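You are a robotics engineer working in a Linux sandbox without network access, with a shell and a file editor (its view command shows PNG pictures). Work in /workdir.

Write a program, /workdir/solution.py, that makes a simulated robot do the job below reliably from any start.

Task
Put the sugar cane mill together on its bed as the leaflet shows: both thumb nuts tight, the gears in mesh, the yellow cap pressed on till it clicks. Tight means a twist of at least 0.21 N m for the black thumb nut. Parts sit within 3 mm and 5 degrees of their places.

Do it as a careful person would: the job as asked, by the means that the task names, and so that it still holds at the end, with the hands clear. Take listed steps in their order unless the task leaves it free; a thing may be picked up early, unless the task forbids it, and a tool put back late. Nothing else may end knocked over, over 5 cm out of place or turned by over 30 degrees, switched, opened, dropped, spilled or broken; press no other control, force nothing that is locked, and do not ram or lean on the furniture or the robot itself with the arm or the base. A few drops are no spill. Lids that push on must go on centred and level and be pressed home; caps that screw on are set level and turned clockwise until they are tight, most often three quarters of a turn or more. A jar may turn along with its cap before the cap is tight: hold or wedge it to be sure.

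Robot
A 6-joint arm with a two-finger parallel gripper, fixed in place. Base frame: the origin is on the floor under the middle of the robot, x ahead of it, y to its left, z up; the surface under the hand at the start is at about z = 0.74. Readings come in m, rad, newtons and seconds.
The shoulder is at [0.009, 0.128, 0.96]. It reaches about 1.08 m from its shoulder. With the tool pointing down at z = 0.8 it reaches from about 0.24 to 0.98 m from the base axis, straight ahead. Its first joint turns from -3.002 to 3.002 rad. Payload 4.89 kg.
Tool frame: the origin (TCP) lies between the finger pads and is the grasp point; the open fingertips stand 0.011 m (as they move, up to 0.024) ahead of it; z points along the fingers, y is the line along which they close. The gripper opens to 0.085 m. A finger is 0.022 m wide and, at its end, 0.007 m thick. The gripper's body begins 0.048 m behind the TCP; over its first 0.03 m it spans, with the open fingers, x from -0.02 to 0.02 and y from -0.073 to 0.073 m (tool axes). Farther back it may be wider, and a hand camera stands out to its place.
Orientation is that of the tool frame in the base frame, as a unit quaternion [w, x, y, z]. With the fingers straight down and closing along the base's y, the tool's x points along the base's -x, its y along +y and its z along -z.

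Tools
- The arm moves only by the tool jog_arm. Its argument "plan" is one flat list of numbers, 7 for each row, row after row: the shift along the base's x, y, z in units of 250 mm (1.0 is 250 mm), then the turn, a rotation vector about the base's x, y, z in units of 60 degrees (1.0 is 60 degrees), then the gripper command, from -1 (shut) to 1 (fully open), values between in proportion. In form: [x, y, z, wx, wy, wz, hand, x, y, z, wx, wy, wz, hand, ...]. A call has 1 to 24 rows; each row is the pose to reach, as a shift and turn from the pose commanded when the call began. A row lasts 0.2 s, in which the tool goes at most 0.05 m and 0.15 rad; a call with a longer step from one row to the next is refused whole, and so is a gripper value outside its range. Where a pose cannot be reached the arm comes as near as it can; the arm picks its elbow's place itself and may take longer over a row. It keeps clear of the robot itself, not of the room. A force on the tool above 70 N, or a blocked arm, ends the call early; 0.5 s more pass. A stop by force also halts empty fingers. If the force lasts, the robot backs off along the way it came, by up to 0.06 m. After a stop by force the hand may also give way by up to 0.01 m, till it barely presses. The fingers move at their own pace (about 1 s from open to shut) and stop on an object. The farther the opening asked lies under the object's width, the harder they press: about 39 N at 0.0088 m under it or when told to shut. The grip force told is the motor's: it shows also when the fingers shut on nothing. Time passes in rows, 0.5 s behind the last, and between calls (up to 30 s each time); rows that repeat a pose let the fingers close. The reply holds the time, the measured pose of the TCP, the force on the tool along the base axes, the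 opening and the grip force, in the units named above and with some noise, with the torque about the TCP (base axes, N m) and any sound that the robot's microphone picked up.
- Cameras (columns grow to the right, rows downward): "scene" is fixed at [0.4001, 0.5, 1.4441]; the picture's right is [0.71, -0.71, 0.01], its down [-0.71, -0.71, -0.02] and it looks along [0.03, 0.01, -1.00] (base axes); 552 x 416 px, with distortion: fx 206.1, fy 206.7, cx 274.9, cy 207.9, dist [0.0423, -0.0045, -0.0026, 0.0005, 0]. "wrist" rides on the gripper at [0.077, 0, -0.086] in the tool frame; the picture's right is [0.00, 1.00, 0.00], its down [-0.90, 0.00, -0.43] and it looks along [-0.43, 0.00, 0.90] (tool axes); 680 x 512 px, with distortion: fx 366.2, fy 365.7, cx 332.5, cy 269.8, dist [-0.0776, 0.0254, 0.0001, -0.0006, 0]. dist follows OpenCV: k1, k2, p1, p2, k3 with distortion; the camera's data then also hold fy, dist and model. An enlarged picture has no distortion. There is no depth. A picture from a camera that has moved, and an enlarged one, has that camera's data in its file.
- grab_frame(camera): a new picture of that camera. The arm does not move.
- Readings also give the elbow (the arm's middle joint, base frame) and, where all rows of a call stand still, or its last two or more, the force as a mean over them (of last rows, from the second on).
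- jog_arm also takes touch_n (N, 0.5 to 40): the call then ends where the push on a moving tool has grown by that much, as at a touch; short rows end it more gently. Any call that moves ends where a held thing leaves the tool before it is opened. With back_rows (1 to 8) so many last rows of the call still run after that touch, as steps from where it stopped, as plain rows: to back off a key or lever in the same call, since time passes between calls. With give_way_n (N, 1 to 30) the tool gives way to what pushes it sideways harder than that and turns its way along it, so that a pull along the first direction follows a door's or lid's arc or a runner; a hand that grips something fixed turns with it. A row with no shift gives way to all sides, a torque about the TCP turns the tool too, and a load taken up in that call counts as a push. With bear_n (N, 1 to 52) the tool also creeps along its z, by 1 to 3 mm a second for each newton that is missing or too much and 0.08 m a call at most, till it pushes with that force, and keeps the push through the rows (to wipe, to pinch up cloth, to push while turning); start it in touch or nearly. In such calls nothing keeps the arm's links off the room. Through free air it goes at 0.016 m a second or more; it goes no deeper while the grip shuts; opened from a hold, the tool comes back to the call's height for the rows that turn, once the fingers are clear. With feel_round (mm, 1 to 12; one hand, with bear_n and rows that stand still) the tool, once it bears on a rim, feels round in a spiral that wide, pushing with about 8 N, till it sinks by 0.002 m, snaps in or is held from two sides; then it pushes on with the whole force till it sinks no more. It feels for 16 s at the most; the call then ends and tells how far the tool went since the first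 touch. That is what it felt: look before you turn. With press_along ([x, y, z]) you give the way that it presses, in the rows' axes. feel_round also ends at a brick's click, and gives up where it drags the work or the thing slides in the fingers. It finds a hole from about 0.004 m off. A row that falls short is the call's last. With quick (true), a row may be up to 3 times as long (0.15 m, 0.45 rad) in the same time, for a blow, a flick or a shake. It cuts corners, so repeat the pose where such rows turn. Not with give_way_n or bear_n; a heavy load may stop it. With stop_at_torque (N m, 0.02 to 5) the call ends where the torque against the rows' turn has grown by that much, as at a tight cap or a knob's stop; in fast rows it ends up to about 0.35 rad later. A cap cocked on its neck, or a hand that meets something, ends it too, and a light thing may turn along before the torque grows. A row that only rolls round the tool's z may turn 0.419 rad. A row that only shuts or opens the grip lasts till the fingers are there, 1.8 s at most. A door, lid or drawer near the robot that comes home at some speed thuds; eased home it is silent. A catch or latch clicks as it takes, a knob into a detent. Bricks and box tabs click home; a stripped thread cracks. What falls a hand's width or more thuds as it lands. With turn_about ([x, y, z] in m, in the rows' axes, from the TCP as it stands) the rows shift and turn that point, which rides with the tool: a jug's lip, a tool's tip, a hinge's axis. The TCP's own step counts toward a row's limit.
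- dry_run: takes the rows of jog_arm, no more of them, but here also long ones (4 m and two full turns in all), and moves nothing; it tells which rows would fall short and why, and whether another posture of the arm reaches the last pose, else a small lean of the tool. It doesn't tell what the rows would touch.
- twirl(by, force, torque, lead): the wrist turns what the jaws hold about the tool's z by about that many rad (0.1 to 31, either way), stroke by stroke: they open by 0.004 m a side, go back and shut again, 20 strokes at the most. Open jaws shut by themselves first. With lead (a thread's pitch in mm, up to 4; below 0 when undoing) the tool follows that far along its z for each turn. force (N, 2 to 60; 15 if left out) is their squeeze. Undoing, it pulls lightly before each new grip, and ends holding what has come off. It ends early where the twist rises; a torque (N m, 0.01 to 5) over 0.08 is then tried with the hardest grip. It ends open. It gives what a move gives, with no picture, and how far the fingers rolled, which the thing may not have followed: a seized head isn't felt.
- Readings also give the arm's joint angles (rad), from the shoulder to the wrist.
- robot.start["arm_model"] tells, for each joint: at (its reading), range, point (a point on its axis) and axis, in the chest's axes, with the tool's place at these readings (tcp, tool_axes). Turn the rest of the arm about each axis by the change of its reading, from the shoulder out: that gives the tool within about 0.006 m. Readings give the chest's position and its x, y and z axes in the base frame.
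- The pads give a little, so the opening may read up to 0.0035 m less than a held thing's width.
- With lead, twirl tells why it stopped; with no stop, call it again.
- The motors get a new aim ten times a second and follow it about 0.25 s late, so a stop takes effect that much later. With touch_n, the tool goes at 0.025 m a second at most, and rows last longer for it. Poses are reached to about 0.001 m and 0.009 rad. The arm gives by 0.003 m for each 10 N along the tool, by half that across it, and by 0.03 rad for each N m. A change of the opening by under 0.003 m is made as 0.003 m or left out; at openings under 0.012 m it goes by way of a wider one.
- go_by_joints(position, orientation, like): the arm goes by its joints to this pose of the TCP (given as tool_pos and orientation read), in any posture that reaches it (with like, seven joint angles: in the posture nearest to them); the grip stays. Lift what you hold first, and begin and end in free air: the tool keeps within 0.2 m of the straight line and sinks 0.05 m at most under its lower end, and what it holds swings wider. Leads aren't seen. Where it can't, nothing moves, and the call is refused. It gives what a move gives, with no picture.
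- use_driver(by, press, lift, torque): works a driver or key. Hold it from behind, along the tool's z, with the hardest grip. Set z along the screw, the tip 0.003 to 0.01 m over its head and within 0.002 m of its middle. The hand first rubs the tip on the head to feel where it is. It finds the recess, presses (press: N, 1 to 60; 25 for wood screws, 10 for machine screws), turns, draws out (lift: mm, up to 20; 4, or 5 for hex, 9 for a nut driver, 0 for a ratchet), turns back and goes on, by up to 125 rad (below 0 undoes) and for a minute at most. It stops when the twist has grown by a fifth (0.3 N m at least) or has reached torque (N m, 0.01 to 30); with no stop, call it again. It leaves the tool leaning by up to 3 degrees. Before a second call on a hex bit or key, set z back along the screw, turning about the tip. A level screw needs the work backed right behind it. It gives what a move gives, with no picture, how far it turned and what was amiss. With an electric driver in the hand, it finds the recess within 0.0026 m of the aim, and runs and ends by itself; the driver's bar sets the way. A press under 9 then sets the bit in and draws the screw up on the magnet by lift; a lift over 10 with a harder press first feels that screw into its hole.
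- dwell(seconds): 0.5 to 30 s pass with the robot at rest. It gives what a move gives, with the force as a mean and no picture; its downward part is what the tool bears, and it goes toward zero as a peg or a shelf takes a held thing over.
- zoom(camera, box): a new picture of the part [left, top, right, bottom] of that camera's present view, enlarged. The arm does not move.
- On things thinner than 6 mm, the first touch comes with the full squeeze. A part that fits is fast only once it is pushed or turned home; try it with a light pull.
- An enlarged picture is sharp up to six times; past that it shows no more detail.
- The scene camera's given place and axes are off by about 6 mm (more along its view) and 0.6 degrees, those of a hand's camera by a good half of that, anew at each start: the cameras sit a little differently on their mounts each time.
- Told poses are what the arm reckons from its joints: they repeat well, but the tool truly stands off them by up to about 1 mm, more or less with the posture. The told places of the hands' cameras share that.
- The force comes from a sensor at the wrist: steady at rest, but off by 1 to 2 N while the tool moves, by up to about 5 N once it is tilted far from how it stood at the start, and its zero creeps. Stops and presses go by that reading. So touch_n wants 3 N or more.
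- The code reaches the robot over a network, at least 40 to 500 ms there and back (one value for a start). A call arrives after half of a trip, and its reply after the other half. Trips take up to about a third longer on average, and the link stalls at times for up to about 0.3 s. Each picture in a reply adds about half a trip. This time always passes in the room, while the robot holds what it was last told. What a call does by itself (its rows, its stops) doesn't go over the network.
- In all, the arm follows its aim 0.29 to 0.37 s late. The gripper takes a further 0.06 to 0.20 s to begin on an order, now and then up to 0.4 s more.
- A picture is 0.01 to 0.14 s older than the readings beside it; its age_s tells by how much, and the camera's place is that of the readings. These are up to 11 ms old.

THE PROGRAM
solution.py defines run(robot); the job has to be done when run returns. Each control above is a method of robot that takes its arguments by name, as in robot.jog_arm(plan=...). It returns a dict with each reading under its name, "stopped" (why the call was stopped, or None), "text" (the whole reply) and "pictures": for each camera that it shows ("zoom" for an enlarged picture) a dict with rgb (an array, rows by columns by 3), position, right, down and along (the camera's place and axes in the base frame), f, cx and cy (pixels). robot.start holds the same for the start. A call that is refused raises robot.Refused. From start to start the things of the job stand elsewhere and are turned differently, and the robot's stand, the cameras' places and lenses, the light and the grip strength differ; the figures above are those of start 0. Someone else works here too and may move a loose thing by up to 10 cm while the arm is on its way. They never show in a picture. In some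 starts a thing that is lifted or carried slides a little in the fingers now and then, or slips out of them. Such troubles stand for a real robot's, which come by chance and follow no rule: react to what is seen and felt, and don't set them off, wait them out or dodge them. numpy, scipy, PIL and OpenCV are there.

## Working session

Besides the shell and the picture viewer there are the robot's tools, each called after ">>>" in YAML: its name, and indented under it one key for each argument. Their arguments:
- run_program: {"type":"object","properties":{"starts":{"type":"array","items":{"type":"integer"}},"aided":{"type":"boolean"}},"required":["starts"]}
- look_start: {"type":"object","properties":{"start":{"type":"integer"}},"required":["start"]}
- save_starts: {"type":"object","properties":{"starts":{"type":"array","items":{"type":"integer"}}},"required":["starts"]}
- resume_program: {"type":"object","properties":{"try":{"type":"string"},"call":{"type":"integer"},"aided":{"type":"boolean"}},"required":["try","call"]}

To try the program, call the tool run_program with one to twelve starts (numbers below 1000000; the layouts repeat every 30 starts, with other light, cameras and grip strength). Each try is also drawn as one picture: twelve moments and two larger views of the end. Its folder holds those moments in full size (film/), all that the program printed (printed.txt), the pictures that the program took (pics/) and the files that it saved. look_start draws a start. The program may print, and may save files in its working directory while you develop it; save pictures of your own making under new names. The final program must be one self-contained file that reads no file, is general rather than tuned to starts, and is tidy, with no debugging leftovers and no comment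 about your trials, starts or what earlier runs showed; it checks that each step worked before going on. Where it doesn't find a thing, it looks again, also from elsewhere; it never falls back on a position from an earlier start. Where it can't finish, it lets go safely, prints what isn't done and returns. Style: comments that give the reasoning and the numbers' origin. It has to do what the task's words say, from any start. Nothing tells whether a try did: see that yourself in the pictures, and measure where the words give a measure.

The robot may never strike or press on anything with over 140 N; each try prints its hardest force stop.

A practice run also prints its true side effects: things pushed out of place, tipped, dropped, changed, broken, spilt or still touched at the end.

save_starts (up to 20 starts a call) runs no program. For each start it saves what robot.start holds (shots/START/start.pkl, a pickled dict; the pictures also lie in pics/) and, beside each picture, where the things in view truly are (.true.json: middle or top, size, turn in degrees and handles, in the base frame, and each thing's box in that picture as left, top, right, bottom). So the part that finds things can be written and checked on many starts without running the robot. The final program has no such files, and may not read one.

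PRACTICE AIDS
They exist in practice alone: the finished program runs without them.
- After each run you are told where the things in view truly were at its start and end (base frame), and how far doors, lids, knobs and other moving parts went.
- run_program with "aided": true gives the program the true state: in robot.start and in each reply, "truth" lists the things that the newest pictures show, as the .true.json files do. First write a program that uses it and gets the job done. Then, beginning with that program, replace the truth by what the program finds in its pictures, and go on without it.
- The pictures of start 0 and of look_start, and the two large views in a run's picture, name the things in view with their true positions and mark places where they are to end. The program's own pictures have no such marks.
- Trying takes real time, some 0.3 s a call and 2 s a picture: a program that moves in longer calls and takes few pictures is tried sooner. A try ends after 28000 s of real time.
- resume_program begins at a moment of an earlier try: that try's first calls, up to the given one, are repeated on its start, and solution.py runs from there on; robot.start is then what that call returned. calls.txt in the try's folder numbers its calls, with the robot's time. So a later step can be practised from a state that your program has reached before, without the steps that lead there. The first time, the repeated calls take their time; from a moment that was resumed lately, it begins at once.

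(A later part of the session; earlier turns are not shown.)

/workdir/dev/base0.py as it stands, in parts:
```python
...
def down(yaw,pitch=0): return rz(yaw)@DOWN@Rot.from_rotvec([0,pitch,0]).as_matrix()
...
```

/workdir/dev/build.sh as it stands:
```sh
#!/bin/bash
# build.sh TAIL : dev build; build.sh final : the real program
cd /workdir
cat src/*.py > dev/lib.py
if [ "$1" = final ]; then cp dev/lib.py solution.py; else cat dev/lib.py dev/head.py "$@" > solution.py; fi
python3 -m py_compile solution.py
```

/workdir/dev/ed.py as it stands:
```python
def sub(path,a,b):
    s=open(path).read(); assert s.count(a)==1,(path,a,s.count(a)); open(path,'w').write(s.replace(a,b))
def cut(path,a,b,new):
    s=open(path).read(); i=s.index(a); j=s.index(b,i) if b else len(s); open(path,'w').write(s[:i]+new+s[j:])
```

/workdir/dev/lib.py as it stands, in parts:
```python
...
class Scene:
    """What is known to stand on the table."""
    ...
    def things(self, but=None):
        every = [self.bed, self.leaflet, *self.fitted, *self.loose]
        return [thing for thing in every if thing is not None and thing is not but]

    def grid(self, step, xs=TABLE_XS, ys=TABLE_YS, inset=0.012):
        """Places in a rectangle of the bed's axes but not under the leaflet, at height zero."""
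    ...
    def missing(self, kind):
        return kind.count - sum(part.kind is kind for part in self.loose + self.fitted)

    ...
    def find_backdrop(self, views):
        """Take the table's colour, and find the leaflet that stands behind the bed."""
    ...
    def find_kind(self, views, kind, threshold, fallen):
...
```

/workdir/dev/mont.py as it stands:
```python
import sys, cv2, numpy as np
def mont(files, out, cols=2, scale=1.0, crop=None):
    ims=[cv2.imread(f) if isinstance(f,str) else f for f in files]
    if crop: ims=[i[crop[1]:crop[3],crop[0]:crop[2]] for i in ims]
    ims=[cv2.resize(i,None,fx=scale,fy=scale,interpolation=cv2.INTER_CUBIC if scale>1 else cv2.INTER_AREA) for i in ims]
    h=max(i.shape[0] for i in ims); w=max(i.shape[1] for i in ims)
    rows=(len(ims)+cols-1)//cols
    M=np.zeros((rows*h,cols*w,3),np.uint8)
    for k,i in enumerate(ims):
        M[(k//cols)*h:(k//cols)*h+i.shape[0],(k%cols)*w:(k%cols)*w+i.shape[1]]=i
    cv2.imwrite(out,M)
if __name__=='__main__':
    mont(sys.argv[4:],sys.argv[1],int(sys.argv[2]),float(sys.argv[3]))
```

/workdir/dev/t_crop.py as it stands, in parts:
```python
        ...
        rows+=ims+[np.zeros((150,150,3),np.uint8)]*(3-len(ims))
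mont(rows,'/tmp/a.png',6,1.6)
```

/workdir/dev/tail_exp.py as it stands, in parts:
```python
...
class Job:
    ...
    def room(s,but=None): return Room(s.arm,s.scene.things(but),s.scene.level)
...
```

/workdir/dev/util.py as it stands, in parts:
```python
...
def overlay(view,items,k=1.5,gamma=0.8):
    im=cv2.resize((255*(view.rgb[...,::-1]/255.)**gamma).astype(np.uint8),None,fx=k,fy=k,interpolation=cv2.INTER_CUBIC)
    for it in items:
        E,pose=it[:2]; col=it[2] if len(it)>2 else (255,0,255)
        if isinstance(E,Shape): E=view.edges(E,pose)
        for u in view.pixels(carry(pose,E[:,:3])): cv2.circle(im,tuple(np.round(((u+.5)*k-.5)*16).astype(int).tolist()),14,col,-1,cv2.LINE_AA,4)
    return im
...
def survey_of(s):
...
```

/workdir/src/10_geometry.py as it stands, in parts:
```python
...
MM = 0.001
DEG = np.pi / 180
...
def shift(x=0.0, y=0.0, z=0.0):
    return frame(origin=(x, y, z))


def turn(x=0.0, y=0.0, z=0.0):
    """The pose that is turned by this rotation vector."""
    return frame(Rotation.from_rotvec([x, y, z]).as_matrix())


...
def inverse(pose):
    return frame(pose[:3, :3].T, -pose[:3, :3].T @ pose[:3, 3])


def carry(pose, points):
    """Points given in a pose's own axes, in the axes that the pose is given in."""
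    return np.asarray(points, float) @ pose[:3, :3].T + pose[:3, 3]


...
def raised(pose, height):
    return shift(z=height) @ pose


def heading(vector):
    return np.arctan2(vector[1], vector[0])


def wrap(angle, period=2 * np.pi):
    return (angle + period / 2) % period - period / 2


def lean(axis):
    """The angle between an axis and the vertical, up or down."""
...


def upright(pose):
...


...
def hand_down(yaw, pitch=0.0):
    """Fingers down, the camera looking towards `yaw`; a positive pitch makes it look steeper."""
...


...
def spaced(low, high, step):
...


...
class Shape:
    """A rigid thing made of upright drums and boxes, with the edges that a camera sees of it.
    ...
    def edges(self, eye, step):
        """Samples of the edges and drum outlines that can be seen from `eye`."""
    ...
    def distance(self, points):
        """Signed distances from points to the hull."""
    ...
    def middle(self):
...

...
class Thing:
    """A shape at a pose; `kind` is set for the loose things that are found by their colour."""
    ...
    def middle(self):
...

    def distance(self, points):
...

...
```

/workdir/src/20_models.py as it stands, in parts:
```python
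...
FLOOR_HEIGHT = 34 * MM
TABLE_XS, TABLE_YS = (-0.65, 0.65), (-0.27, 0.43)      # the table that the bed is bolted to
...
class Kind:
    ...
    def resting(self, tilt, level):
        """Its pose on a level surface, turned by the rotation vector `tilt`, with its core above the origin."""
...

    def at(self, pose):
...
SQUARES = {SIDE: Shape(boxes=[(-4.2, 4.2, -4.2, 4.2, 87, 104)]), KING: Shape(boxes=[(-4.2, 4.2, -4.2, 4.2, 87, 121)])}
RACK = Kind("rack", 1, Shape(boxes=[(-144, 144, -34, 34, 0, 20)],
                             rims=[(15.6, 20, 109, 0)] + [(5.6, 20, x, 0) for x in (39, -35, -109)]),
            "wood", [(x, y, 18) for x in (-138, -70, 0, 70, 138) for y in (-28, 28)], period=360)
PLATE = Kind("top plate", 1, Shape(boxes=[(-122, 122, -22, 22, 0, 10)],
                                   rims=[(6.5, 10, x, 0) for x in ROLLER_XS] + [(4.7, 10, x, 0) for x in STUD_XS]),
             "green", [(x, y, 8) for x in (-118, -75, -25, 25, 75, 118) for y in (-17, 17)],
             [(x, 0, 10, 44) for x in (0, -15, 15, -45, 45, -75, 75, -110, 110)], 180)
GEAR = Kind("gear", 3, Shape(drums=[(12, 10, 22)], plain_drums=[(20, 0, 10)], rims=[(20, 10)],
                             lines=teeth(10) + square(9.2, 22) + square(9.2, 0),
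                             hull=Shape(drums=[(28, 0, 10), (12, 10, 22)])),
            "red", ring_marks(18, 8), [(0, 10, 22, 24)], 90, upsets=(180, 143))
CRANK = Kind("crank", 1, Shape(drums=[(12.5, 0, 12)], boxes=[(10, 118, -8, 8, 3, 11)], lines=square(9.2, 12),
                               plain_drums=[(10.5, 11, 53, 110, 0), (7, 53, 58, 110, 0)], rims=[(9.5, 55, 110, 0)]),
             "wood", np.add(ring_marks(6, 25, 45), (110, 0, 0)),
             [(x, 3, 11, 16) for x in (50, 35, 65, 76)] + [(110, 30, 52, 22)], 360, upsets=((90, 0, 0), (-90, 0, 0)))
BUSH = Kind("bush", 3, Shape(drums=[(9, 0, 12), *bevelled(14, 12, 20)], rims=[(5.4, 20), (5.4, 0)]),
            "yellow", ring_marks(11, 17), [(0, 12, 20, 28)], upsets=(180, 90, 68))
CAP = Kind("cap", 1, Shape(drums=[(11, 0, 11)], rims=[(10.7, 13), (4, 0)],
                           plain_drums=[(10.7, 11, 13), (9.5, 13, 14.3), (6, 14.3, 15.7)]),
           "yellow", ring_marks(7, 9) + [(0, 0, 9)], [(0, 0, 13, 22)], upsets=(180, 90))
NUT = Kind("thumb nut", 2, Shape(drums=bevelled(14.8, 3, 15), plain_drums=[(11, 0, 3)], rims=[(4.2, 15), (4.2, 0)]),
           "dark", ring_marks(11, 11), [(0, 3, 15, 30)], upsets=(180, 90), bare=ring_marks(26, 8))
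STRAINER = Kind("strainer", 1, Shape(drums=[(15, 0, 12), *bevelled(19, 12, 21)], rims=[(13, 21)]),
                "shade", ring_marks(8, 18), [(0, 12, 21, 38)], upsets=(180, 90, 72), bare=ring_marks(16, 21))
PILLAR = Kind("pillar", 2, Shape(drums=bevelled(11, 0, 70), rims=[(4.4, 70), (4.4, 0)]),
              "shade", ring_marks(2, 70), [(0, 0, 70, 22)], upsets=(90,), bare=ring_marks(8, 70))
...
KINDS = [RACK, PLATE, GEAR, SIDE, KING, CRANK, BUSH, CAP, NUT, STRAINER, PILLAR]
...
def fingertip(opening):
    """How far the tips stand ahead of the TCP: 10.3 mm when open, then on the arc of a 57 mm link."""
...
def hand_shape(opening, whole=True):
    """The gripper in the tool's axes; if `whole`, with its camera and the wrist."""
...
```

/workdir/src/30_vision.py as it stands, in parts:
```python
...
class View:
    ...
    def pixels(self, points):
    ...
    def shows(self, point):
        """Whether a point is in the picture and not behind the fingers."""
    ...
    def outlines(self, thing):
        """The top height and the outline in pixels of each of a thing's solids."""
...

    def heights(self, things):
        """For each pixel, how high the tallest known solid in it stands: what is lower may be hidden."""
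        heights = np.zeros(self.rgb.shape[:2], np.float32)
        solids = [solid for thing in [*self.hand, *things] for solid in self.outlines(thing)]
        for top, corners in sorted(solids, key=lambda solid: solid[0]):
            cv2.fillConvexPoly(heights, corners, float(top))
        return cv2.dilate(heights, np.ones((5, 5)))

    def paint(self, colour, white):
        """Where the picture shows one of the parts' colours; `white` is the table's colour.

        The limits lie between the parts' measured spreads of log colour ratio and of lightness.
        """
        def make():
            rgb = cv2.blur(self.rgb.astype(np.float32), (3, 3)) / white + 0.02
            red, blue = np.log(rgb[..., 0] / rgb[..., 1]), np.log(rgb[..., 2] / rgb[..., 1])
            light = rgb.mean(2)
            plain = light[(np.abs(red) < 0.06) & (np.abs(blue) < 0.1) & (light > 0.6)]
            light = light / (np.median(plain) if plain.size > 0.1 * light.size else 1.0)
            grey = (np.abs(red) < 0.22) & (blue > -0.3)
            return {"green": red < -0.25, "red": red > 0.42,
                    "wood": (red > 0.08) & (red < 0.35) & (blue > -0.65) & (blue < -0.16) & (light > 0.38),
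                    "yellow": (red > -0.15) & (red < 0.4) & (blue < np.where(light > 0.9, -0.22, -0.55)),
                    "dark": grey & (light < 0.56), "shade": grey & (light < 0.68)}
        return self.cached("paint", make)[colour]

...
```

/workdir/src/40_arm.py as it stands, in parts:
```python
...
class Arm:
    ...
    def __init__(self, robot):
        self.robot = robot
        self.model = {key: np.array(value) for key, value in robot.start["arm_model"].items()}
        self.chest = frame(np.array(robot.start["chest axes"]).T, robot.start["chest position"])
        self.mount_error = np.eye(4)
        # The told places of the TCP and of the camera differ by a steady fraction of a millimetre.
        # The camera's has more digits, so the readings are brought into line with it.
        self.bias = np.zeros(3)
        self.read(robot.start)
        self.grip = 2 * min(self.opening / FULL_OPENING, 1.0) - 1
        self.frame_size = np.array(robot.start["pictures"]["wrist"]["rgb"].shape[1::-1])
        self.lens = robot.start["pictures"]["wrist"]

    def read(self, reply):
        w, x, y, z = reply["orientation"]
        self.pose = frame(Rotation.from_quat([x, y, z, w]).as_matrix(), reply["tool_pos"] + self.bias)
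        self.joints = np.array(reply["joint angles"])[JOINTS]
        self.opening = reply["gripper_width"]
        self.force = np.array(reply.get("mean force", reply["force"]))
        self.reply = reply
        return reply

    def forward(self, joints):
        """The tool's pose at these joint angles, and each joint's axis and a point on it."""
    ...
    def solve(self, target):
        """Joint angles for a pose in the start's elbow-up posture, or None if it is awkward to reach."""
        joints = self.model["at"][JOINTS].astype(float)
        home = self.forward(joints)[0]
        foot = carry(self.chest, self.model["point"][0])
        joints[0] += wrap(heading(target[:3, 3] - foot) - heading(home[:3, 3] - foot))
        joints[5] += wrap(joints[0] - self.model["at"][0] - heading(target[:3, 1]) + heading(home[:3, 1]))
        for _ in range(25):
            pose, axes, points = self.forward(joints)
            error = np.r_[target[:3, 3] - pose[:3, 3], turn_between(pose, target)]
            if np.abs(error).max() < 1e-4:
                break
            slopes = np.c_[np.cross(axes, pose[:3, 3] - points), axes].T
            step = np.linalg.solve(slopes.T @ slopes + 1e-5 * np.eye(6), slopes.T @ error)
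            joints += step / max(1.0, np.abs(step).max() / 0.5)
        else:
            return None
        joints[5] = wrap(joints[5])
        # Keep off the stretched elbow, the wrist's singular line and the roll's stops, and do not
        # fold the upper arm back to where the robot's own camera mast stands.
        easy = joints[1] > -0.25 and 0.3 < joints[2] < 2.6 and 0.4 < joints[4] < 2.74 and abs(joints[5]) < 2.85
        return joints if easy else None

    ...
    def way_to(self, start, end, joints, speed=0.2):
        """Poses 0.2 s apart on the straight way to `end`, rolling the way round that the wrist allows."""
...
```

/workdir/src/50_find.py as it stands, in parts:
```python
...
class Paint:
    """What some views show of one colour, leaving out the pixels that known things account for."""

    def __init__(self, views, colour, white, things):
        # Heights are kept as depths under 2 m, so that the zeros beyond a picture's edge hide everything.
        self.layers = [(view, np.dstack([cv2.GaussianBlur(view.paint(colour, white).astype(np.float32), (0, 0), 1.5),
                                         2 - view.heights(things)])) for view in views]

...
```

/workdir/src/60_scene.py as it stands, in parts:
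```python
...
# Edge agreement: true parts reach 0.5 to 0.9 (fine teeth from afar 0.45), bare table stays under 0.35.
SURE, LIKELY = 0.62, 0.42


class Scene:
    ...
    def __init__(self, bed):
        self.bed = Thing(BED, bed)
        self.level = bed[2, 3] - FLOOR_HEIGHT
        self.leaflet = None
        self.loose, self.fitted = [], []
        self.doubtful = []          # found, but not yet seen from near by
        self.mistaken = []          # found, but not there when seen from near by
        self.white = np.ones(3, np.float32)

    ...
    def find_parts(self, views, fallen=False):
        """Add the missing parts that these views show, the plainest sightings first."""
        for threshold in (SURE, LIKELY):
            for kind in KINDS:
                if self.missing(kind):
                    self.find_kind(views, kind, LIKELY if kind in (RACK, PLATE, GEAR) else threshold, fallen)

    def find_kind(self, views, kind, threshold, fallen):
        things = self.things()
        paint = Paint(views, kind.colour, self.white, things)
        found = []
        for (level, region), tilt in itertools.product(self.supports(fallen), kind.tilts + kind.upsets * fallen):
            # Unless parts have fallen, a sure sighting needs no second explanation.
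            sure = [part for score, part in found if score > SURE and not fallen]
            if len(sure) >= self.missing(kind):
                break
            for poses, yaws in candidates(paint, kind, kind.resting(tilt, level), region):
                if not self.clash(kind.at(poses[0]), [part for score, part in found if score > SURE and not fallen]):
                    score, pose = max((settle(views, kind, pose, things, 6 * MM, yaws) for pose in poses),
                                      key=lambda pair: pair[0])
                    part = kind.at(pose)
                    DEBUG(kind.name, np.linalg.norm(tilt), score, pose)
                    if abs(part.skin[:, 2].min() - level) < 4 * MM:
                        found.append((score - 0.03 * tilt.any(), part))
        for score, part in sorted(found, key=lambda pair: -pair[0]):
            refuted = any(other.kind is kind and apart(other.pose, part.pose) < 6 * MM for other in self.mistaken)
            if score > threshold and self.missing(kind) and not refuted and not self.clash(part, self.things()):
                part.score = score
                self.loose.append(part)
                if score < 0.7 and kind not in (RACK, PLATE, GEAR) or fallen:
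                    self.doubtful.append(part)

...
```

```bash
cd /workdir; cat > src/70_plan.py <<'E'
# ---------------------------------------------------------------------------- room to move

TIGHT = 1.5 * MM      # the least room that the pictures and the arm are good for
ROOMY = 6 * MM        # more room than this earns a grasp no further credit
STEEPEST = 66 * DEG   # a flatter hand would bring the wrist down to the table
NO_ROOM = -1.0


class Room:
    """Measures how near the hand, or what it holds, comes to the table and the things on it."""

    def __init__(self, arm, things, level):
        self.arm, self.things, self.level = arm, things, level
        self.points = np.vstack([thing.skin for thing in things])

    def gap(self, shape, pose, most=ROOMY):
        """The distance from a shape to the nearest thing, or `most` if that is less."""
        corners = carry(pose, shape.corners)
        near = self.points[((self.points > corners.min(0) - most) & (self.points < corners.max(0) + most)).all(1)]
        near = carry(inverse(pose), near)
        near = near[((near > shape.corners.min(0) - most) & (near < shape.corners.max(0) + most)).all(1)]
        return min(most, shape.distance(near).min()) if len(near) else most

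    def along(self, shape, poses):
        """The least gap over some poses; the search ends at the first that overlaps."""
        least = ROOMY
        for pose in poses:
            least = min(least, self.gap(shape, pose))
            if least < 0:
                break
        return least

    def overhead(self, shape, pose):
        """The least gap as a shape rises straight up from a pose."""
        return self.along(shape, (raised(pose, z * MM) for z in (4, 9, 16, 25, 37, 52, 70, 92, 120)))

    def above_table(self, shape, pose):
        return carry(pose, shape.corners)[:, 2].min() - self.level

    def reaches(self, pose):
        """Whether the arm can take this pose with its wrist housings (6 cm in radius) clear."""
        joints = self.arm.solve(pose)
        if joints is None:
            return False
        housings = self.arm.forward(joints)[2][3:5]
        return housings[:, 2].min() > self.level + 0.08 and all(
            thing.distance(housings).min() > 0.075 for thing in self.things)

    def for_hand(self, tool, opening, back):
        """The least gap as the hand comes in along its fingers from `back` away, and as it rises."""
        hand, hover = hand_shape(round(opening, 4)), tool @ shift(z=-back)
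        heights = carry(tool, hand.corners)[:, 2] - self.level
        # Only the fingers' ends may come near the table.
        if heights.min() < 1 * MM or heights[hand.corners[:, 2] < -0.025].min() < 8 * MM:
            return NO_ROOM
        gap = self.gap(hand, tool)
        if gap < 0 or not (self.reaches(tool) and self.reaches(raised(hover, 0.03))):
            return NO_ROOM
        gap = min(gap, self.overhead(hand, tool))
        if lean(tool[:3, 2]) > 3 * DEG and gap > 0:
            way_in = (tool @ shift(z=-depth) for depth in spaced(0, back, 0.015)[1:])
            gap = min(gap, self.along(hand, way_in), self.overhead(hand, hover))
        return gap

    def route(self, end, load, margin):
        """Up, across and down to `end`, no higher than `load` (shapes at poses in the tool) needs."""
        ends, lifts = [self.arm.pose, end], [0.0, 0.0]
        while max(lifts) < 0.35:
            high = [raised(pose, lift) for pose, lift in zip(ends, lifts)]
            way = self.arm.way_to(*high, self.arm.joints, speed=0.1)
            blocked = next((k for k, pose in enumerate(way) if any(
                min(self.gap(shape, pose @ held, margin), self.above_table(shape, pose @ held)) < margin
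                for shape, held in load)), None)
            if blocked is None:
                blocked = next((k for k in range(1, len(way) - 1, 3) if not self.reaches(way[k])), None)
            if blocked is None:
                return [pose for pose, lift in zip(high, lifts) if lift] + [end]
            # Raise the end that is nearer to the obstacle, or the lower one if it is midway.
            share = blocked / (len(way) - 1)
            order = sorted((0, 1), key=lambda k: abs(k - share) + 5 * high[k][2, 3] * (0.15 < share < 0.85))
            k = next((k for k in order if self.arm.solve(raised(high[k], 12 * MM)) is not None), None)
            if k is None:
                break
            lifts[k] += 12 * MM
        return None


class Grasp:
    """A pinch whose fingertips reach `depth` past a point of the part (millimetres, in its axes)."""

    def __init__(self, kind, point, width, yaw, pitch=0.0, depth=0, cost=0.0, lifts=True):
        self.kind, self.width, self.cost, self.lifts = kind, width * MM, cost, lifts
        self.tip = fingertip(self.width)
        self.tool = shift(*np.multiply(point, MM)) @ hand_down(yaw, pitch) @ shift(z=depth * MM - self.tip)

    @cached_property
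    def skin(self):
        """The part's skin in the tool's axes."""
        return carry(inverse(self.tool), self.kind.shape.skin)

    @cached_property
    def back(self):
        """How far the hand has to draw back for its tips to be 15 mm clear of the part."""
        x, y, z = self.skin.T
        return self.tip - z[(np.abs(x) < 0.015) & (np.abs(y) < self.width / 2 + 0.015)].min() + 0.015

    def fouls(self):
        """Whether the opened hand would meet the part itself."""
        hand = hand_shape(round(self.width + 7 * MM, 4))
        return any(hand.distance(self.skin + (0, 0, z)).min() < 2 * MM for z in (0, 0.01, 0.025))


def fitting_grasps(kind):
    """Grasps from straight above, with the fingertips just clear of what the part is fitted on."""
    if kind is PLATE:
        return [Grasp(kind, (x, 0, 1.8), 44, yaw, cost=abs(x) / 6) for x in (0, -12, 12) for yaw in (0, np.pi)]
    if kind is CRANK:
        return [Grasp(kind, (x, 0, 3), 16, yaw, cost=(x - 27) / 6) for x in (27, 38) for yaw in (0, np.pi)]
    if kind in SQUARES:
        return [Grasp(kind, (0, 0, 89), 8.4, k * np.pi / 2) for k in range(4)]
    # A pillar is held high, so that its stud stays below the knuckles.
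    low = {STRAINER: 13.5, BUSH: 13.5, PILLAR: 53, NUT: 3, GEAR: 12, CAP: 2}[kind]
    return [Grasp(kind, (0, 0, low), kind.holds[0][3], k * 15 * DEG) for k in range(24)]


def handling_grasps(part, rest):
    """All grasps, the cheapest first, that can take a part as it lies and put it down in the pose `rest`.

    Turning a part over takes a hand that leans one way to pick it up and the other way to put it down.
    """
    kind, options = part.kind, []
    for x, low, high, width in kind.holds:
        yaws = (0, np.pi) if kind is PLATE or width == 16 else np.arange(24) * 15 * DEG
        for z, yaw, pitch in itertools.product({np.clip(kind.shape.middle[2] / MM, low, high), high}, yaws,
                                               np.arange(-180, 180, 10) * DEG):
            axes = hand_down(yaw, pitch)
            rests = [rest] if upright(rest) else [rest @ turn(z=roll - yaw) for roll in (0, np.pi)]
            poses = [part.pose, min(rests, key=lambda pose: (pose @ axes)[2, 2])]
            leans = np.arccos(np.clip([-(pose @ axes)[2, 2] for pose in poses], -1, 1))
            closing = (part.pose @ axes)[:3, 1]
            if leans.max() < STEEPEST and abs(closing[2]) < np.sin(32 * DEG):
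                # Weight that hangs beside the line between the pads twists the part round in them.
                lever = (part.middle - carry(part.pose, np.array([x, 0, z]) * MM)) * (1, 1, 0) / MM
                beside = np.linalg.norm(np.cross(lever, closing))
                cost = ((leans / (35 * DEG)) ** 2).sum() + 6 * abs(closing[2]) + beside / 10 + abs(lever @ closing) / 20
                options.append((cost, (x, low, high, width), z, yaw, pitch, poses, beside < 26))
    for cost, (x, low, high, width), z, yaw, pitch, poses, lifts in sorted(options, key=lambda option: option[0]):
        for depth in (16, 11, 7, 4, 1, -2):
            grasp = Grasp(kind, (x, 0, z), width, yaw, pitch, depth, cost, lifts)
            tips = carry(grasp.tool, [(a, b, grasp.tip) for a in (-0.011, 0.011)
                                      for b in (-grasp.width / 2 - 0.013, grasp.width / 2 + 0.013)])
            across, _, ahead = carry(inverse(grasp.tool), [(x * MM, 0, h * MM) for h in range(low, high + 1)]).T
            on_pad = ((np.abs(across) < 0.01) & (ahead < grasp.tip - 1 * MM) & (ahead > grasp.tip - 0.035)).sum()
            if on_pad >= min(0.6 * (high - low), 10) and all(
                    carry(pose, tips)[:, 2].min() > carry(pose, kind.shape.corners)[:, 2].min() + 2 * MM
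                    for pose in poses) and not grasp.fouls():
                grasp.rest = poses[1]
                yield grasp
                break


class Plan:
    """How to take a part: the grasp, the opening for it, a slide that frees the part, and where it goes."""

    def __init__(self, part, grasp, opening=None, slide=np.zeros(3), worth=0.0):
        self.part, self.grasp, self.slide, self.worth = part, grasp, slide, worth
        self.opening, self.goal = opening or grasp.width + 7 * MM, None


class Planner:
    """Finds ways to take one loose part and to put it somewhere."""

    def __init__(self, arm, scene, part, least=TIGHT):
        self.arm, self.scene, self.part, self.least = arm, scene, part, least
        self.room = Room(arm, scene.things(part), scene.level)

    @cached_property
    def slides(self):
        """Level shifts, the best first, after which the part can rise: it may lie partly under the bed."""
        shape, pose = self.part.shape, self.part.pose
        if self.room.overhead(shape, pose) > 1 * MM:
            return [np.zeros(3)]
        least, found = min(self.room.gap(shape, pose), 1 * MM) - 0.6 * MM, []
        for angle in np.arange(24) * 15 * DEG:
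            way, clear = np.array([np.cos(angle), np.sin(angle), 0]), []
            for length in np.arange(1, 36) * 5 * MM:
                moved = shift(*way * length) @ pose
                if len(clear) == 5 or self.room.gap(shape, moved) < least:
                    break
                if self.room.overhead(shape, moved) > 2 * MM:
                    clear.append(length)
            if clear:
                found.append((clear[0] - 0.02 * len(clear), way * clear[-1]))
        return [slide for _, slide in sorted(found, key=lambda pair: pair[0])]

    def pick(self, grasp):
        """The plan to take the part with this grasp, or None."""
        tool = self.part.pose @ grasp.tool
        opening = grasp.width + 7 * MM
        gap = self.room.for_hand(tool, opening, grasp.back)
        if gap < self.least:
            return None
        if gap == ROOMY and self.room.for_hand(tool, opening + 5 * MM, grasp.back) == ROOMY:
            opening += 5 * MM
        for slide in self.slides:
            length = np.linalg.norm(slide)
            way = [shift(*slide * share) @ tool for share in spaced(0, 1, 0.008 / max(length, 1e-9))[1:]]
            if length == 0 or min(self.room.along(hand_shape(round(opening, 4)), way),
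                                  self.room.for_hand(way[-1], opening, grasp.back)) >= self.least:
                return Plan(self.part, grasp, opening, slide, gap / MM - grasp.cost - length / 0.1)
        return None

    def best(self, grasps, goal_for):
        """The best plan among grasps, given cheapest first, for which `goal_for` finds a pose to go to."""
        best = None
        for grasp in grasps if self.slides else ():
            if best and best.worth > ROOMY / MM - grasp.cost - 0.2 - np.linalg.norm(best.slide) / 0.1:
                break
            plan = self.pick(grasp)
            if plan and (best is None or plan.worth > best.worth):
                plan.goal = goal_for(plan)
                best = best if plan.goal is None else plan
        return best

    def fitting(self, place):
        """The plan to carry the part straight to its place, or None."""
        if not upright(self.part.pose):
            return None
        grasps = fitting_grasps(self.part.kind)
        for grasp in grasps:
            grasp.cost += 0.3 * askew(self.part.pose @ grasp.tool)
        return self.best(sorted(grasps, key=lambda grasp: grasp.cost),
                         lambda plan: place.turned_for(self.room, inverse(plan.grasp.tool), plan.grasp))

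    @cached_property
    def spots(self):
        """Some bare places on the table, near the part and within easy reach."""
        places = self.scene.grid(0.025, inset=0.09)
        reach = np.linalg.norm(places[:, :2] - self.arm.foot[:2], axis=1)
        places = places[(reach > 0.5) & (reach < 0.82)]
        free = cKDTree(self.room.points[:, :2]).query(places[:, :2])[0] - self.part.shape.size
        worth = np.minimum(free, 0.06) - 0.06 * np.linalg.norm(places[:, :2] - self.part.middle[:2], axis=1)
        spots = []
        for place in places[np.argsort(-worth)]:
            if len(spots) < 5 and all(np.linalg.norm(place - spot) > 0.08 for spot in spots):
                spots.append(place)
        return spots

    def parking(self, rest, grasp):
        """A pose at a bare spot for the part, resting as in `rest`; a lying one points at the robot."""
        shape = self.part.shape
        rest = shift(*-carry(rest, shape.middle) * (1, 1, 0)) @ rest
        for spot in self.spots:
            yaws = np.arange(12) * 30 * DEG if upright(rest) else heading(-spot) + np.array([0, 0.4, -0.4])
            poses = [shift(*spot) @ turn(z=yaw) @ rest for yaw in yaws]
            for pose in sorted(poses, key=lambda pose: askew(pose @ grasp.tool)):
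                if self.room.gap(shape, pose, 0.022) == 0.022 and self.room.for_hand(
                        pose @ grasp.tool, grasp.width + 0.012, grasp.back) == ROOMY:
                    return pose
        return None

    def staging(self):
        """The plan to stand the part up at a bare spot; failing that, to make that possible."""
        def goal_for(plan):
            if plan.grasp.lifts:
                return self.parking(plan.grasp.rest, plan.grasp)
            return shift(*plan.slide) @ self.part.pose if plan.slide.any() else None

        for tilt in (0, np.pi / 2)[:1 if upright(self.part.pose) or self.part.kind in (PLATE, CRANK) else 2]:
            plan = self.best(handling_grasps(self.part, self.part.kind.resting((0, tilt, 0), self.scene.level)), goal_for)
            if plan:
                return plan
        return None


def askew(tool):
    """How far a tool is turned from the arm's easiest posture, with the camera looking outwards."""
    return abs(wrap(heading(tool[:3, 1]) - np.pi / 2 - heading(tool[:3, 3])))


class Place:
    """Where one part belongs, and how far its step has come."""

    def __init__(self, bed, kind, seat, yaw, mouth):
        self.kind, self.mouth = kind, mouth * MM
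        self.pose = bed @ shift(*np.multiply(seat, MM)) @ turn(z=yaw * DEG)
        self.tried = self.done = False
        self.fastened = kind not in (NUT, CAP)

    def turned_for(self, room, held, grasp):
        """Of the part's equal poses here, the one that leaves the hand most room, or None."""
        poses = [self.pose @ turn(z=yaw) for yaw in np.arange(0, 6.28, self.kind.period or 15 * DEG)]
        best, worth = None, TIGHT / MM - 1
        for pose in sorted(poses, key=lambda pose: askew(pose @ inverse(held))):
            # The fingertips are meant to end just above the seat, so that gap is not held against them.
            tool = raised(pose @ inverse(held), 4.5 * MM)
            if worth > ROOMY / MM - 0.3 * askew(tool) - 0.5:
                break
            gap = room.for_hand(tool, grasp.width + 6 * MM, self.mouth + 0.015)
            if gap > TIGHT and gap / MM - 0.3 * askew(tool) > worth:
                best, worth = pose, gap / MM - 0.3 * askew(tool)
        return best


E
python3 - <<'E'
import sys; sys.path.insert(0,'dev')
from ed import *
A='src/40_arm.py'
sub(A,'''        self.mount_error = np.eye(4)
''','''        self.foot = carry(self.chest, self.model["point"][0])
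        self.mount_error = np.eye(4)
        self.heard = ""
''')
sub(A,'''        foot = carry(self.chest, self.model["point"][0])
        joints[0] += wrap(heading(target[:3, 3] - foot) - heading(home[:3, 3] - foot))''','''        joints[0] += wrap(heading(target[:3, 3] - self.foot) - heading(home[:3, 3] - self.foot))''')
sub(A,'''        self.reply = reply
        return reply
''','''        self.squeeze = reply["gripper_force"]
        self.heard += str(reply.get("heard") or "")
        return reply
''')
E
cat /tmp/f1.txt /tmp/f2.txt | cut -c1-250
```

```text
== start 0 2.2 66.2 missing ['side roller', 'crank'] doubt ['pillar 0.69'] True
== start 1 1.8 63.3 missing ['side roller', 'crank', 'strainer'] doubt ['side roller 0.68', 'king roller 0.70', 'pillar 0.63', 'pillar 0.62'] True
  gear         0.47 tilt 0 yaw 82 [-0.87 -0.02 -0.48] 0 22.0
  gear         0.46 tilt 0 yaw 86 [-0.79 -0.82 -0.52] 0 176.0
  gear         0.43 tilt 0 yaw 62 [-1.53 -0.46 -0.62] 0 -118.0
== start 3 2.2 65.4 missing ['side roller', 'crank'] doubt ['side roller 0.66', 'king roller 0.68', 'pillar 0.67', 'pillar 0.56'] True
== start 4 2.1 90.6 missing ['gear', 'side roller', 'king roller', 'crank'] doubt ['pillar 0.58', 'pillar 0.53'] True
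  gear         0.49 tilt 0 yaw 39 [ 0.24 -0.41  0.48] 0 129.0
== start 5 2.5 61.6 missing ['gear', 'crank', 'strainer'] doubt ['side roller 0.68', 'side roller 0.65', 'pillar 0.62', 'king roller 0.55', 'pillar 0.52'] True
  gear         0.49 tilt 0 yaw 51 [-0.85  0.08 -0.37] 0 141.0
  gear         0.42 tilt 0 yaw 17 [-1.26 -0.4  -0.61] 0 -163.0
  king roller  0.55 tilt 90 yaw 176 [-0.53 -0.93 -0.93] 90 -93.0
== start 6 2.5 25.8 missing ['crank'] doubt ['side roller 0.70', 'king roller 0.67', 'strainer 0.67', 'pillar 0.60', 'pillar 0.56'] True
  gear         0.48 tilt 0 yaw 24 [-0.23 -1.25 -0.32] 0 -6.0
== start 7 1.6 56.1 missing ['gear', 'side roller', 'crank'] doubt ['king roller 0.70', 'bush 0.64', 'pillar 0.66', 'strainer 0.60', 'pillar 0.57'] True
  gear         0.43 tilt 0 yaw 85 [ 0.17 -0.29  0.04] 0 -5.0
== start 8 2.3 63.6 missing ['side roller', 'crank', 'strainer'] doubt ['king roller 0.67', 'pillar 0.66'] True
  gear         0.49 tilt 0 yaw 70 [-0.45 -0.08 -0.04] 0 -110.0
== start 9 1.8 60.4 missing ['side roller', 'crank', 'strainer', 'pillar'] doubt ['pillar 0.70'] True
  gear         0.47 tilt 0 yaw 55 [-0.08  1.55 -0.34] 0 -35.0
== start 10 2.6 66.0 missing ['side roller', 'crank'] doubt ['side roller 0.45'] True
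  side roller  0.45 tilt 90 yaw 39 [2.94 2.11 0.61] 90 -52.0
== start 11 2.4 67.3 missing ['gear', 'side roller', 'crank'] doubt ['pillar 0.61'] True
  gear         0.48 tilt 0 yaw 18 [-0.81  0.07  0.02] 0 78.0
  gear         0.44 tilt 0 yaw 2 [-0.76 -0.46  0.09] 0 2.0
== start 12 2.1 32.9 missing ['crank'] doubt ['strainer 0.65', 'pillar 0.67', 'pillar 0.58'] True
  gear         0.48 tilt 0 yaw -1 [-1.59 -0.73 -0.19] 0 -120.0
  gear         0.47 tilt 0 yaw 55 [-1.22 -0.45 -0.2 ] 0 -35.0
  gear         0.46 tilt 0 yaw 76 [-1.39 -1.77 -0.03] 0 166.0
  strainer     0.65 tilt 0 yaw -0 [-4.55 -7.2   0.53] 0 158.0
== start 13 2.5 55.2 missing ['side roller', 'crank', 'strainer'] doubt ['side roller 0.69', 'king roller 0.68', 'pillar 0.66', 'pillar 0.65'] True
  gear         0.45 tilt 0 yaw 12 [0.34 0.75 0.31] 0 13.0
== start 14 1.8 83.5 missing ['side roller', 'crank'] doubt ['pillar 0.69', 'king roller 0.46'] True
  king roller  0.46 tilt 91 yaw 41 [ 0.55  1.06 -0.29] 90 131.0
== start 15 2.4 72.9 missing ['side roller', 'crank'] doubt ['pillar 0.67', 'pillar 0.64', 'king roller 0.61'] True
  gear         0.49 tilt 0 yaw 1 [-0.87 -0.77 -0.49] 0 91.0
  gear         0.48 tilt 0 yaw 83 [-0.63 -0.4  -0.28] 0 83.0
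== start 16 1.8 88.6 missing ['side roller', 'crank'] doubt ['pillar 0.63', 'king roller 0.60'] True
  gear         0.47 tilt 0 yaw 69 [-1.87 -0.6   0.48] 0 69.0
  gear         0.47 tilt 0 yaw 13 [-1.67 -1.47  0.57] 0 14.0
  gear         0.42 tilt 0 yaw 12 [-1.63 -0.69  0.56] 0 12.0
  king roller  0.60 tilt 90 yaw 147 [-0.85 -1.77  0.22] 90 56.0
== start 17 2.5 31.9 missing ['crank'] doubt ['king roller 0.69'] True
  gear         0.47 tilt 0 yaw 56 [-1.33 -0.79 -0.59] 0 -124.0
  gear         0.46 tilt 0 yaw -0 [-1.85 -0.36 -0.55] 0 90.0
== start 19 2.1 61.6 missing ['side roller', 'crank'] doubt ['side roller 0.67', 'king roller 0.68', 'pillar 0.69', 'pillar 0.69'] True
  gear         0.49 tilt 0 yaw 23 [ 1.54 -0.17  0.36] 0 173.0
```

```bash
cd /workdir; python3 - <<'E'
import sys; sys.path.insert(0,'dev')
from ed import *
sub('src/20_models.py',' rims=[(20, 10)],','')
cut('src/30_vision.py','    def heights(','    def paint(','''    def heights(self, things, within=None):
        """For each pixel, how high the tallest known solid in it stands: what is lower may be hidden.

        Beyond the outline of the thing `within`, everything counts as hidden.
        """
        heights = np.full(self.rgb.shape[:2], 0 if within is None else 2, np.float32)
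        solids = [solid for thing in [*self.hand, *things] for solid in self.outlines(thing)]
        solids += [] if within is None else self.outlines(within)
        for top, corners in sorted(solids, key=lambda solid: solid[0]):
            cv2.fillConvexPoly(heights, corners, float(top))
        return cv2.dilate(heights, np.ones((5, 5)))

''')
sub('src/50_find.py','def __init__(self, views, colour, white, things):','def __init__(self, views, colour, white, things, within):')
sub('src/50_find.py','view.heights(things)','view.heights(things, within)')
S='src/60_scene.py'
sub(S,'''        self.leaflet = None
''','''        self.table = Thing(Shape(plain_boxes=[np.r_[TABLE_XS, TABLE_YS, -0.02, -0.01] / MM]), raised(bed, -FLOOR_HEIGHT))
        self.leaflet = None
''')
sub(S,'''        paint = Paint(views, kind.colour, self.white, things)
''','''        # The floor and the walls share the parts' colours, but show no spots with bare rings round them.
        paint = Paint(views, kind.colour, self.white, things, None if len(kind.bare) else self.table)
''')
sub(S,'LIKELY if kind in (RACK, PLATE, GEAR) else threshold','CHANCE if kind in PLAIN else threshold')
sub(S,'kind not in (RACK, PLATE, GEAR) or','kind not in PLAIN or')
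sub(S,'''SURE, LIKELY = 0.62, 0.42
''','''SURE, LIKELY, CHANCE = 0.62, 0.42, 0.35
PLAIN = (RACK, PLATE, GEAR)       # nothing else has their colour and size
''')
E
dev/build.sh final;  export OMP_NUM_THREADS=1 OPENBLAS_NUM_THREADS=1; (python3 dev/t_find.py 0 1 3 4 5 6 7 8 9 > /tmp/f1.txt 2>&1 &) ; python3 dev/t_find.py 10 11 12 13 14 15 16 17 19 > /tmp/f2.txt 2>&1; sleep 10; cut -c1-250 /tmp/f1.txt /tmp/f2.txt | grep -v '^  gear'
```

```text
Still running in the background as job /tmp/bash_jobs.1000/c3e6cc8b666d (pid 3315).
```

```bash
cut -c1-250 /tmp/f1.txt /tmp/f2.txt | grep -v '^  gear'; cd /workdir; python3 dev/t_kind.py 2>&1 | tail -1; cat > dev/t_kind.py <<'E'
from t_find import *
s=int(sys.argv[1]); kind=[k for k in KINDS if k.name.startswith(sys.argv[2])][0]
S,B,V=survey_of(s); sc=Scene(B); sc.find_backdrop(S)
for k in KINDS[:KINDS.index(kind)]:
    t=time.time(); sc.find_kind(S,k,.4,False); print(k.name,round(time.time()-t,1),sc.missing(k))
log=[]; lib.DEBUG=lambda n,tl,x,p:log.append((x,tl,p))
sc.find_kind(S,kind,.4,False); ims=[]
for x,tl,p in log[:12]:
    print(round(x,2),round(tl/DEG),carry(p,kind.core)*1e3,p[:3,2],kind.at(p).skin[:,2].min()-sc.level); c=carry(p,kind.core)
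    for v in [v for v in S if v.shows(c)][:2]:
        im=overlay(v,[(v.edges(kind.shape,p,(),3),p)],2); im=cv2.getRectSubPix(im,(330,330),tuple(map(float,v.pixels(c)*2))); cv2.putText(im,f'{x:.2f} {tl/DEG:.0f}',(2,14),0,.5,(255,0,0),1); ims.append(im)
if ims: mont(ims[:12],'/tmp/a.png',4,1)
E
python3 dev/t_kind.py 17 crank
```

```text
IndexError: list index out of range
rack 3.7 0
top plate 1.7 0
gear 1.1 0
side roller 1.2 0
king roller 0.6 0
0.24 0 [263.57 757.74 774.26] [0. 0. 1.] 5.4829641122244865e-05
0.22 0 [278.83 777.29 774.29] [-0.  0.  1.] 6.445141314193048e-05
0.22 0 [279.06 777.21 774.28] [-0.  0.  1.] 6.0627646264244106e-05
0.17 0 [299.23 784.15 774.16] [ 0. -0.  1.] -2.283518188428424e-05
0.23 0 [256.13 770.45 774.2 ] [ 0. -0.  1.] 2.6005227990677504e-05
```

```bash
kill -- -$(cat /tmp/bash_jobs.1000/c3e6cc8b666d/pid); pkill -f t_find; cd /workdir; python3 - <<'E'
import sys; sys.path.insert(0,'dev')
from ed import *
cut('src/30_vision.py','    def heights(','    def paint(','''    def heights(self, things, colour, within):
        """For each pixel, how high the tallest known solid in it stands: what is lower may be hidden.

        Things of this colour count as 2 m high, and so does all beyond the thing `within`, if one is given.
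        """
        heights = np.full(self.rgb.shape[:2], 0 if within is None else 2, np.float32)
        solids = [(2.0 if thing.kind and thing.kind.colour == colour else top, corners)
                  for thing in [*self.hand, *things, within] if thing for top, corners in self.outlines(thing)]
        for top, corners in sorted(solids, key=lambda solid: solid[0]):
            cv2.fillConvexPoly(heights, corners, float(top))
        return cv2.dilate(heights, np.ones((5, 5)))

''')
sub('src/50_find.py','view.heights(things, within)','view.heights(things, colour, within)')
E
dev/build.sh final;  export OMP_NUM_THREADS=1 OPENBLAS_NUM_THREADS=1; (timeout 500 python3 -u dev/t_find.py 0 1 3 4 5 6 7 8 9 > /tmp/f1.txt 2>&1 &) ; timeout 500 python3 -u dev/t_find.py 10 11 12 13 14 15 16 17 19 > /tmp/f2.txt 2>&1; sleep 10; cut -c1-250 /tmp/f1.txt /tmp/f2.txt | grep -v '^  gear'
```

```text
== start 0 2.1 48.9 missing [] doubt ['pillar 0.69', 'side roller 0.60'] True
  side roller  0.60 tilt 46 yaw -47 [-2.39  1.49 -0.78] 46 35.0
== start 1 2.4 45.3 missing ['strainer'] doubt ['side roller 0.69', 'king roller 0.70', 'pillar 0.63', 'pillar 0.62', 'side roller 0.58'] True
  side roller  0.58 tilt 89 yaw 47 [-3.04 -1.39 -0.82] 90 137.0
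== start 3 2.5 13.6 missing [] doubt ['side roller 0.67', 'king roller 0.68', 'pillar 0.67', 'pillar 0.56'] True
== start 4 2.1 39.2 missing ['king roller'] doubt ['crank 0.64', 'pillar 0.58', 'pillar 0.53'] True
== start 5 3.0 38.1 missing ['strainer'] doubt ['side roller 0.68', 'side roller 0.66', 'pillar 0.62', 'king roller 0.55', 'pillar 0.52'] True
  king roller  0.55 tilt 90 yaw 176 [-0.53 -0.93 -0.93] 90 -93.0
== start 6 2.5 12.5 missing [] doubt ['king roller 0.67', 'crank 0.65', 'strainer 0.67', 'pillar 0.60', 'pillar 0.56'] True
== start 7 1.8 11.9 missing [] doubt ['side roller 0.69', 'king roller 0.70', 'bush 0.64', 'pillar 0.66', 'strainer 0.60', 'pillar 0.57'] True
== start 8 2.4 15.5 missing ['strainer'] doubt ['king roller 0.67', 'pillar 0.66'] True
== start 9 2.4 45.9 missing ['strainer', 'pillar'] doubt ['pillar 0.70', 'side roller 0.59'] True
  side roller  0.59 tilt 89 yaw 42 [-1.54  1.02 -0.77] 90 133.0
== start 10 2.8 37.1 missing [] doubt ['side roller 0.44'] True
  side roller  0.44 tilt 90 yaw 139 [2.9  2.08 0.76] 90 -52.0
== start 11 2.7 43.3 missing [] doubt ['side roller 0.59', 'pillar 0.61'] True
  side roller  0.59 tilt 89 yaw 39 [-1.69 -1.38  0.27] 90 130.0
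== start 12 1.9 14.7 missing [] doubt ['strainer 0.65', 'pillar 0.67', 'pillar 0.58'] True
  strainer     0.65 tilt 0 yaw -0 [-4.55 -7.2   0.53] 0 158.0
== start 13 2.8 14.6 missing ['strainer'] doubt ['side roller 0.70', 'king roller 0.68', 'pillar 0.66', 'pillar 0.65'] True
== start 14 2.6 33.4 missing [] doubt ['pillar 0.69', 'king roller 0.46'] True
  king roller  0.46 tilt 91 yaw 41 [ 0.55  1.06 -0.29] 90 131.0
== start 15 2.7 34.9 missing [] doubt ['pillar 0.67', 'pillar 0.64', 'king roller 0.62'] True
== start 16 2.3 64.8 missing [] doubt ['pillar 0.63', 'side roller 0.45', 'king roller 0.60'] True
  side roller  0.45 tilt 71 yaw -34 [-2.92 -0.41  0.19] 72 -137.0
  king roller  0.60 tilt 90 yaw 147 [-0.85 -1.77  0.22] 90 56.0
== start 17 2.4 13.2 missing [] doubt ['king roller 0.69'] True
== start 19 2.4 39.6 missing [] doubt ['side roller 0.67', 'king roller 0.68', 'pillar 0.69', 'pillar 0.69', 'side roller 0.56'] True
  side roller  0.56 tilt 89 yaw 24 [-0.19 -1.77  0.97] 90 137.0
```

```bash
cd /workdir; export OMP_NUM_THREADS=1; python3 dev/t_kind.py 8 strainer | tail -6; python3 dev/t_kind.py 10 side | tail -9; cp /tmp/a.png /tmp/b.png; python3 dev/t_kind.py 4 king | tail -9; python3 dev/mont.py /tmp/c.png 1 0.9 /tmp/a.png /tmp/b.png
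```

```text
thumb nut 0.6 0
0.57 0 [721.27 481.51 758.2 ] [ 0. -0.  1.] 0.0001493886842308667
0.36 0 [424.96 450.84 758.06] [-0.  0.  1.] 1.4586353127676865e-05
0.0 0 [485.38 389.49 758.06] [-0. -0.  1.] 2.0058760243024665e-05
0.55 0 [614.29 282.06 757.97] [-0. -0.  1.] -7.349182587079728e-05
-0.01 0 [480.02 396.06 758.04] [-0. -0.  1.] -5.333693656184302e-06
0.08 0 [261.1  676.56 786.56] [-0. -0.  1.] -2.0722806136852512e-05
0.1 0 [292.68 674.81 786.4 ] [0. 0. 1.] -0.00018336111984984527
0.47 90 [274.46 687.41 763.64] [-0.79 -0.61 -0.  ] -0.0006383936150825553
0.11 90 [288.84 697.76 766.52] [-0.81 -0.58 -0.1 ] -0.0005145334694994785
0.09 90 [277.88 675.04 759.74] [ 0.32 -0.93  0.19] -0.009551298192613467
0.13 90 [258.74 687.06 754.44] [-0.74  0.61  0.27] -0.016626084017821396
0.47 75 [274.42 687.38 763.66] [-0.79 -0.61  0.  ] -0.0006100270486117942
0.11 75 [294.78 699.39 770.76] [-0.64 -0.67  0.37] -0.002278747449232177
0.17 75 [286.4  681.79 768.73] [-0.57  0.73  0.37] -0.004392618153792549
0.02 0 [161.59 824.78 785.41] [ 0. -0.  1.] -0.00015211069670362232
0.23 0 [149.31 847.27 785.58] [-0.  0.  1.] 1.869683314348336e-05
0.44 90 [163.65 851.75 763.03] [-0.94 -0.35  0.01] -0.0003080229903416054
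0.11 90 [153.2  847.72 764.46] [-0.93 -0.35 -0.06] -0.0003668786310362382
0.09 90 [193.71 872.73 760.63] [-0.61 -0.79 -0.07] -0.00451757063468905
0.1 90 [151.78 857.06 772.66] [ 0.37 -0.93  0.04] 0.008220220087537755
0.08 90 [149.37 816.82 764.22] [ 0.53  0.85 -0.05] -0.000521977596174561
0.44 75 [163.78 851.79 763.15] [-0.94 -0.35  0.  ] -8.5369096315846e-05
0.08 75 [145.87 812.72 769.81] [-0.28 -0.94  0.19] 0.0016842446207687711
```

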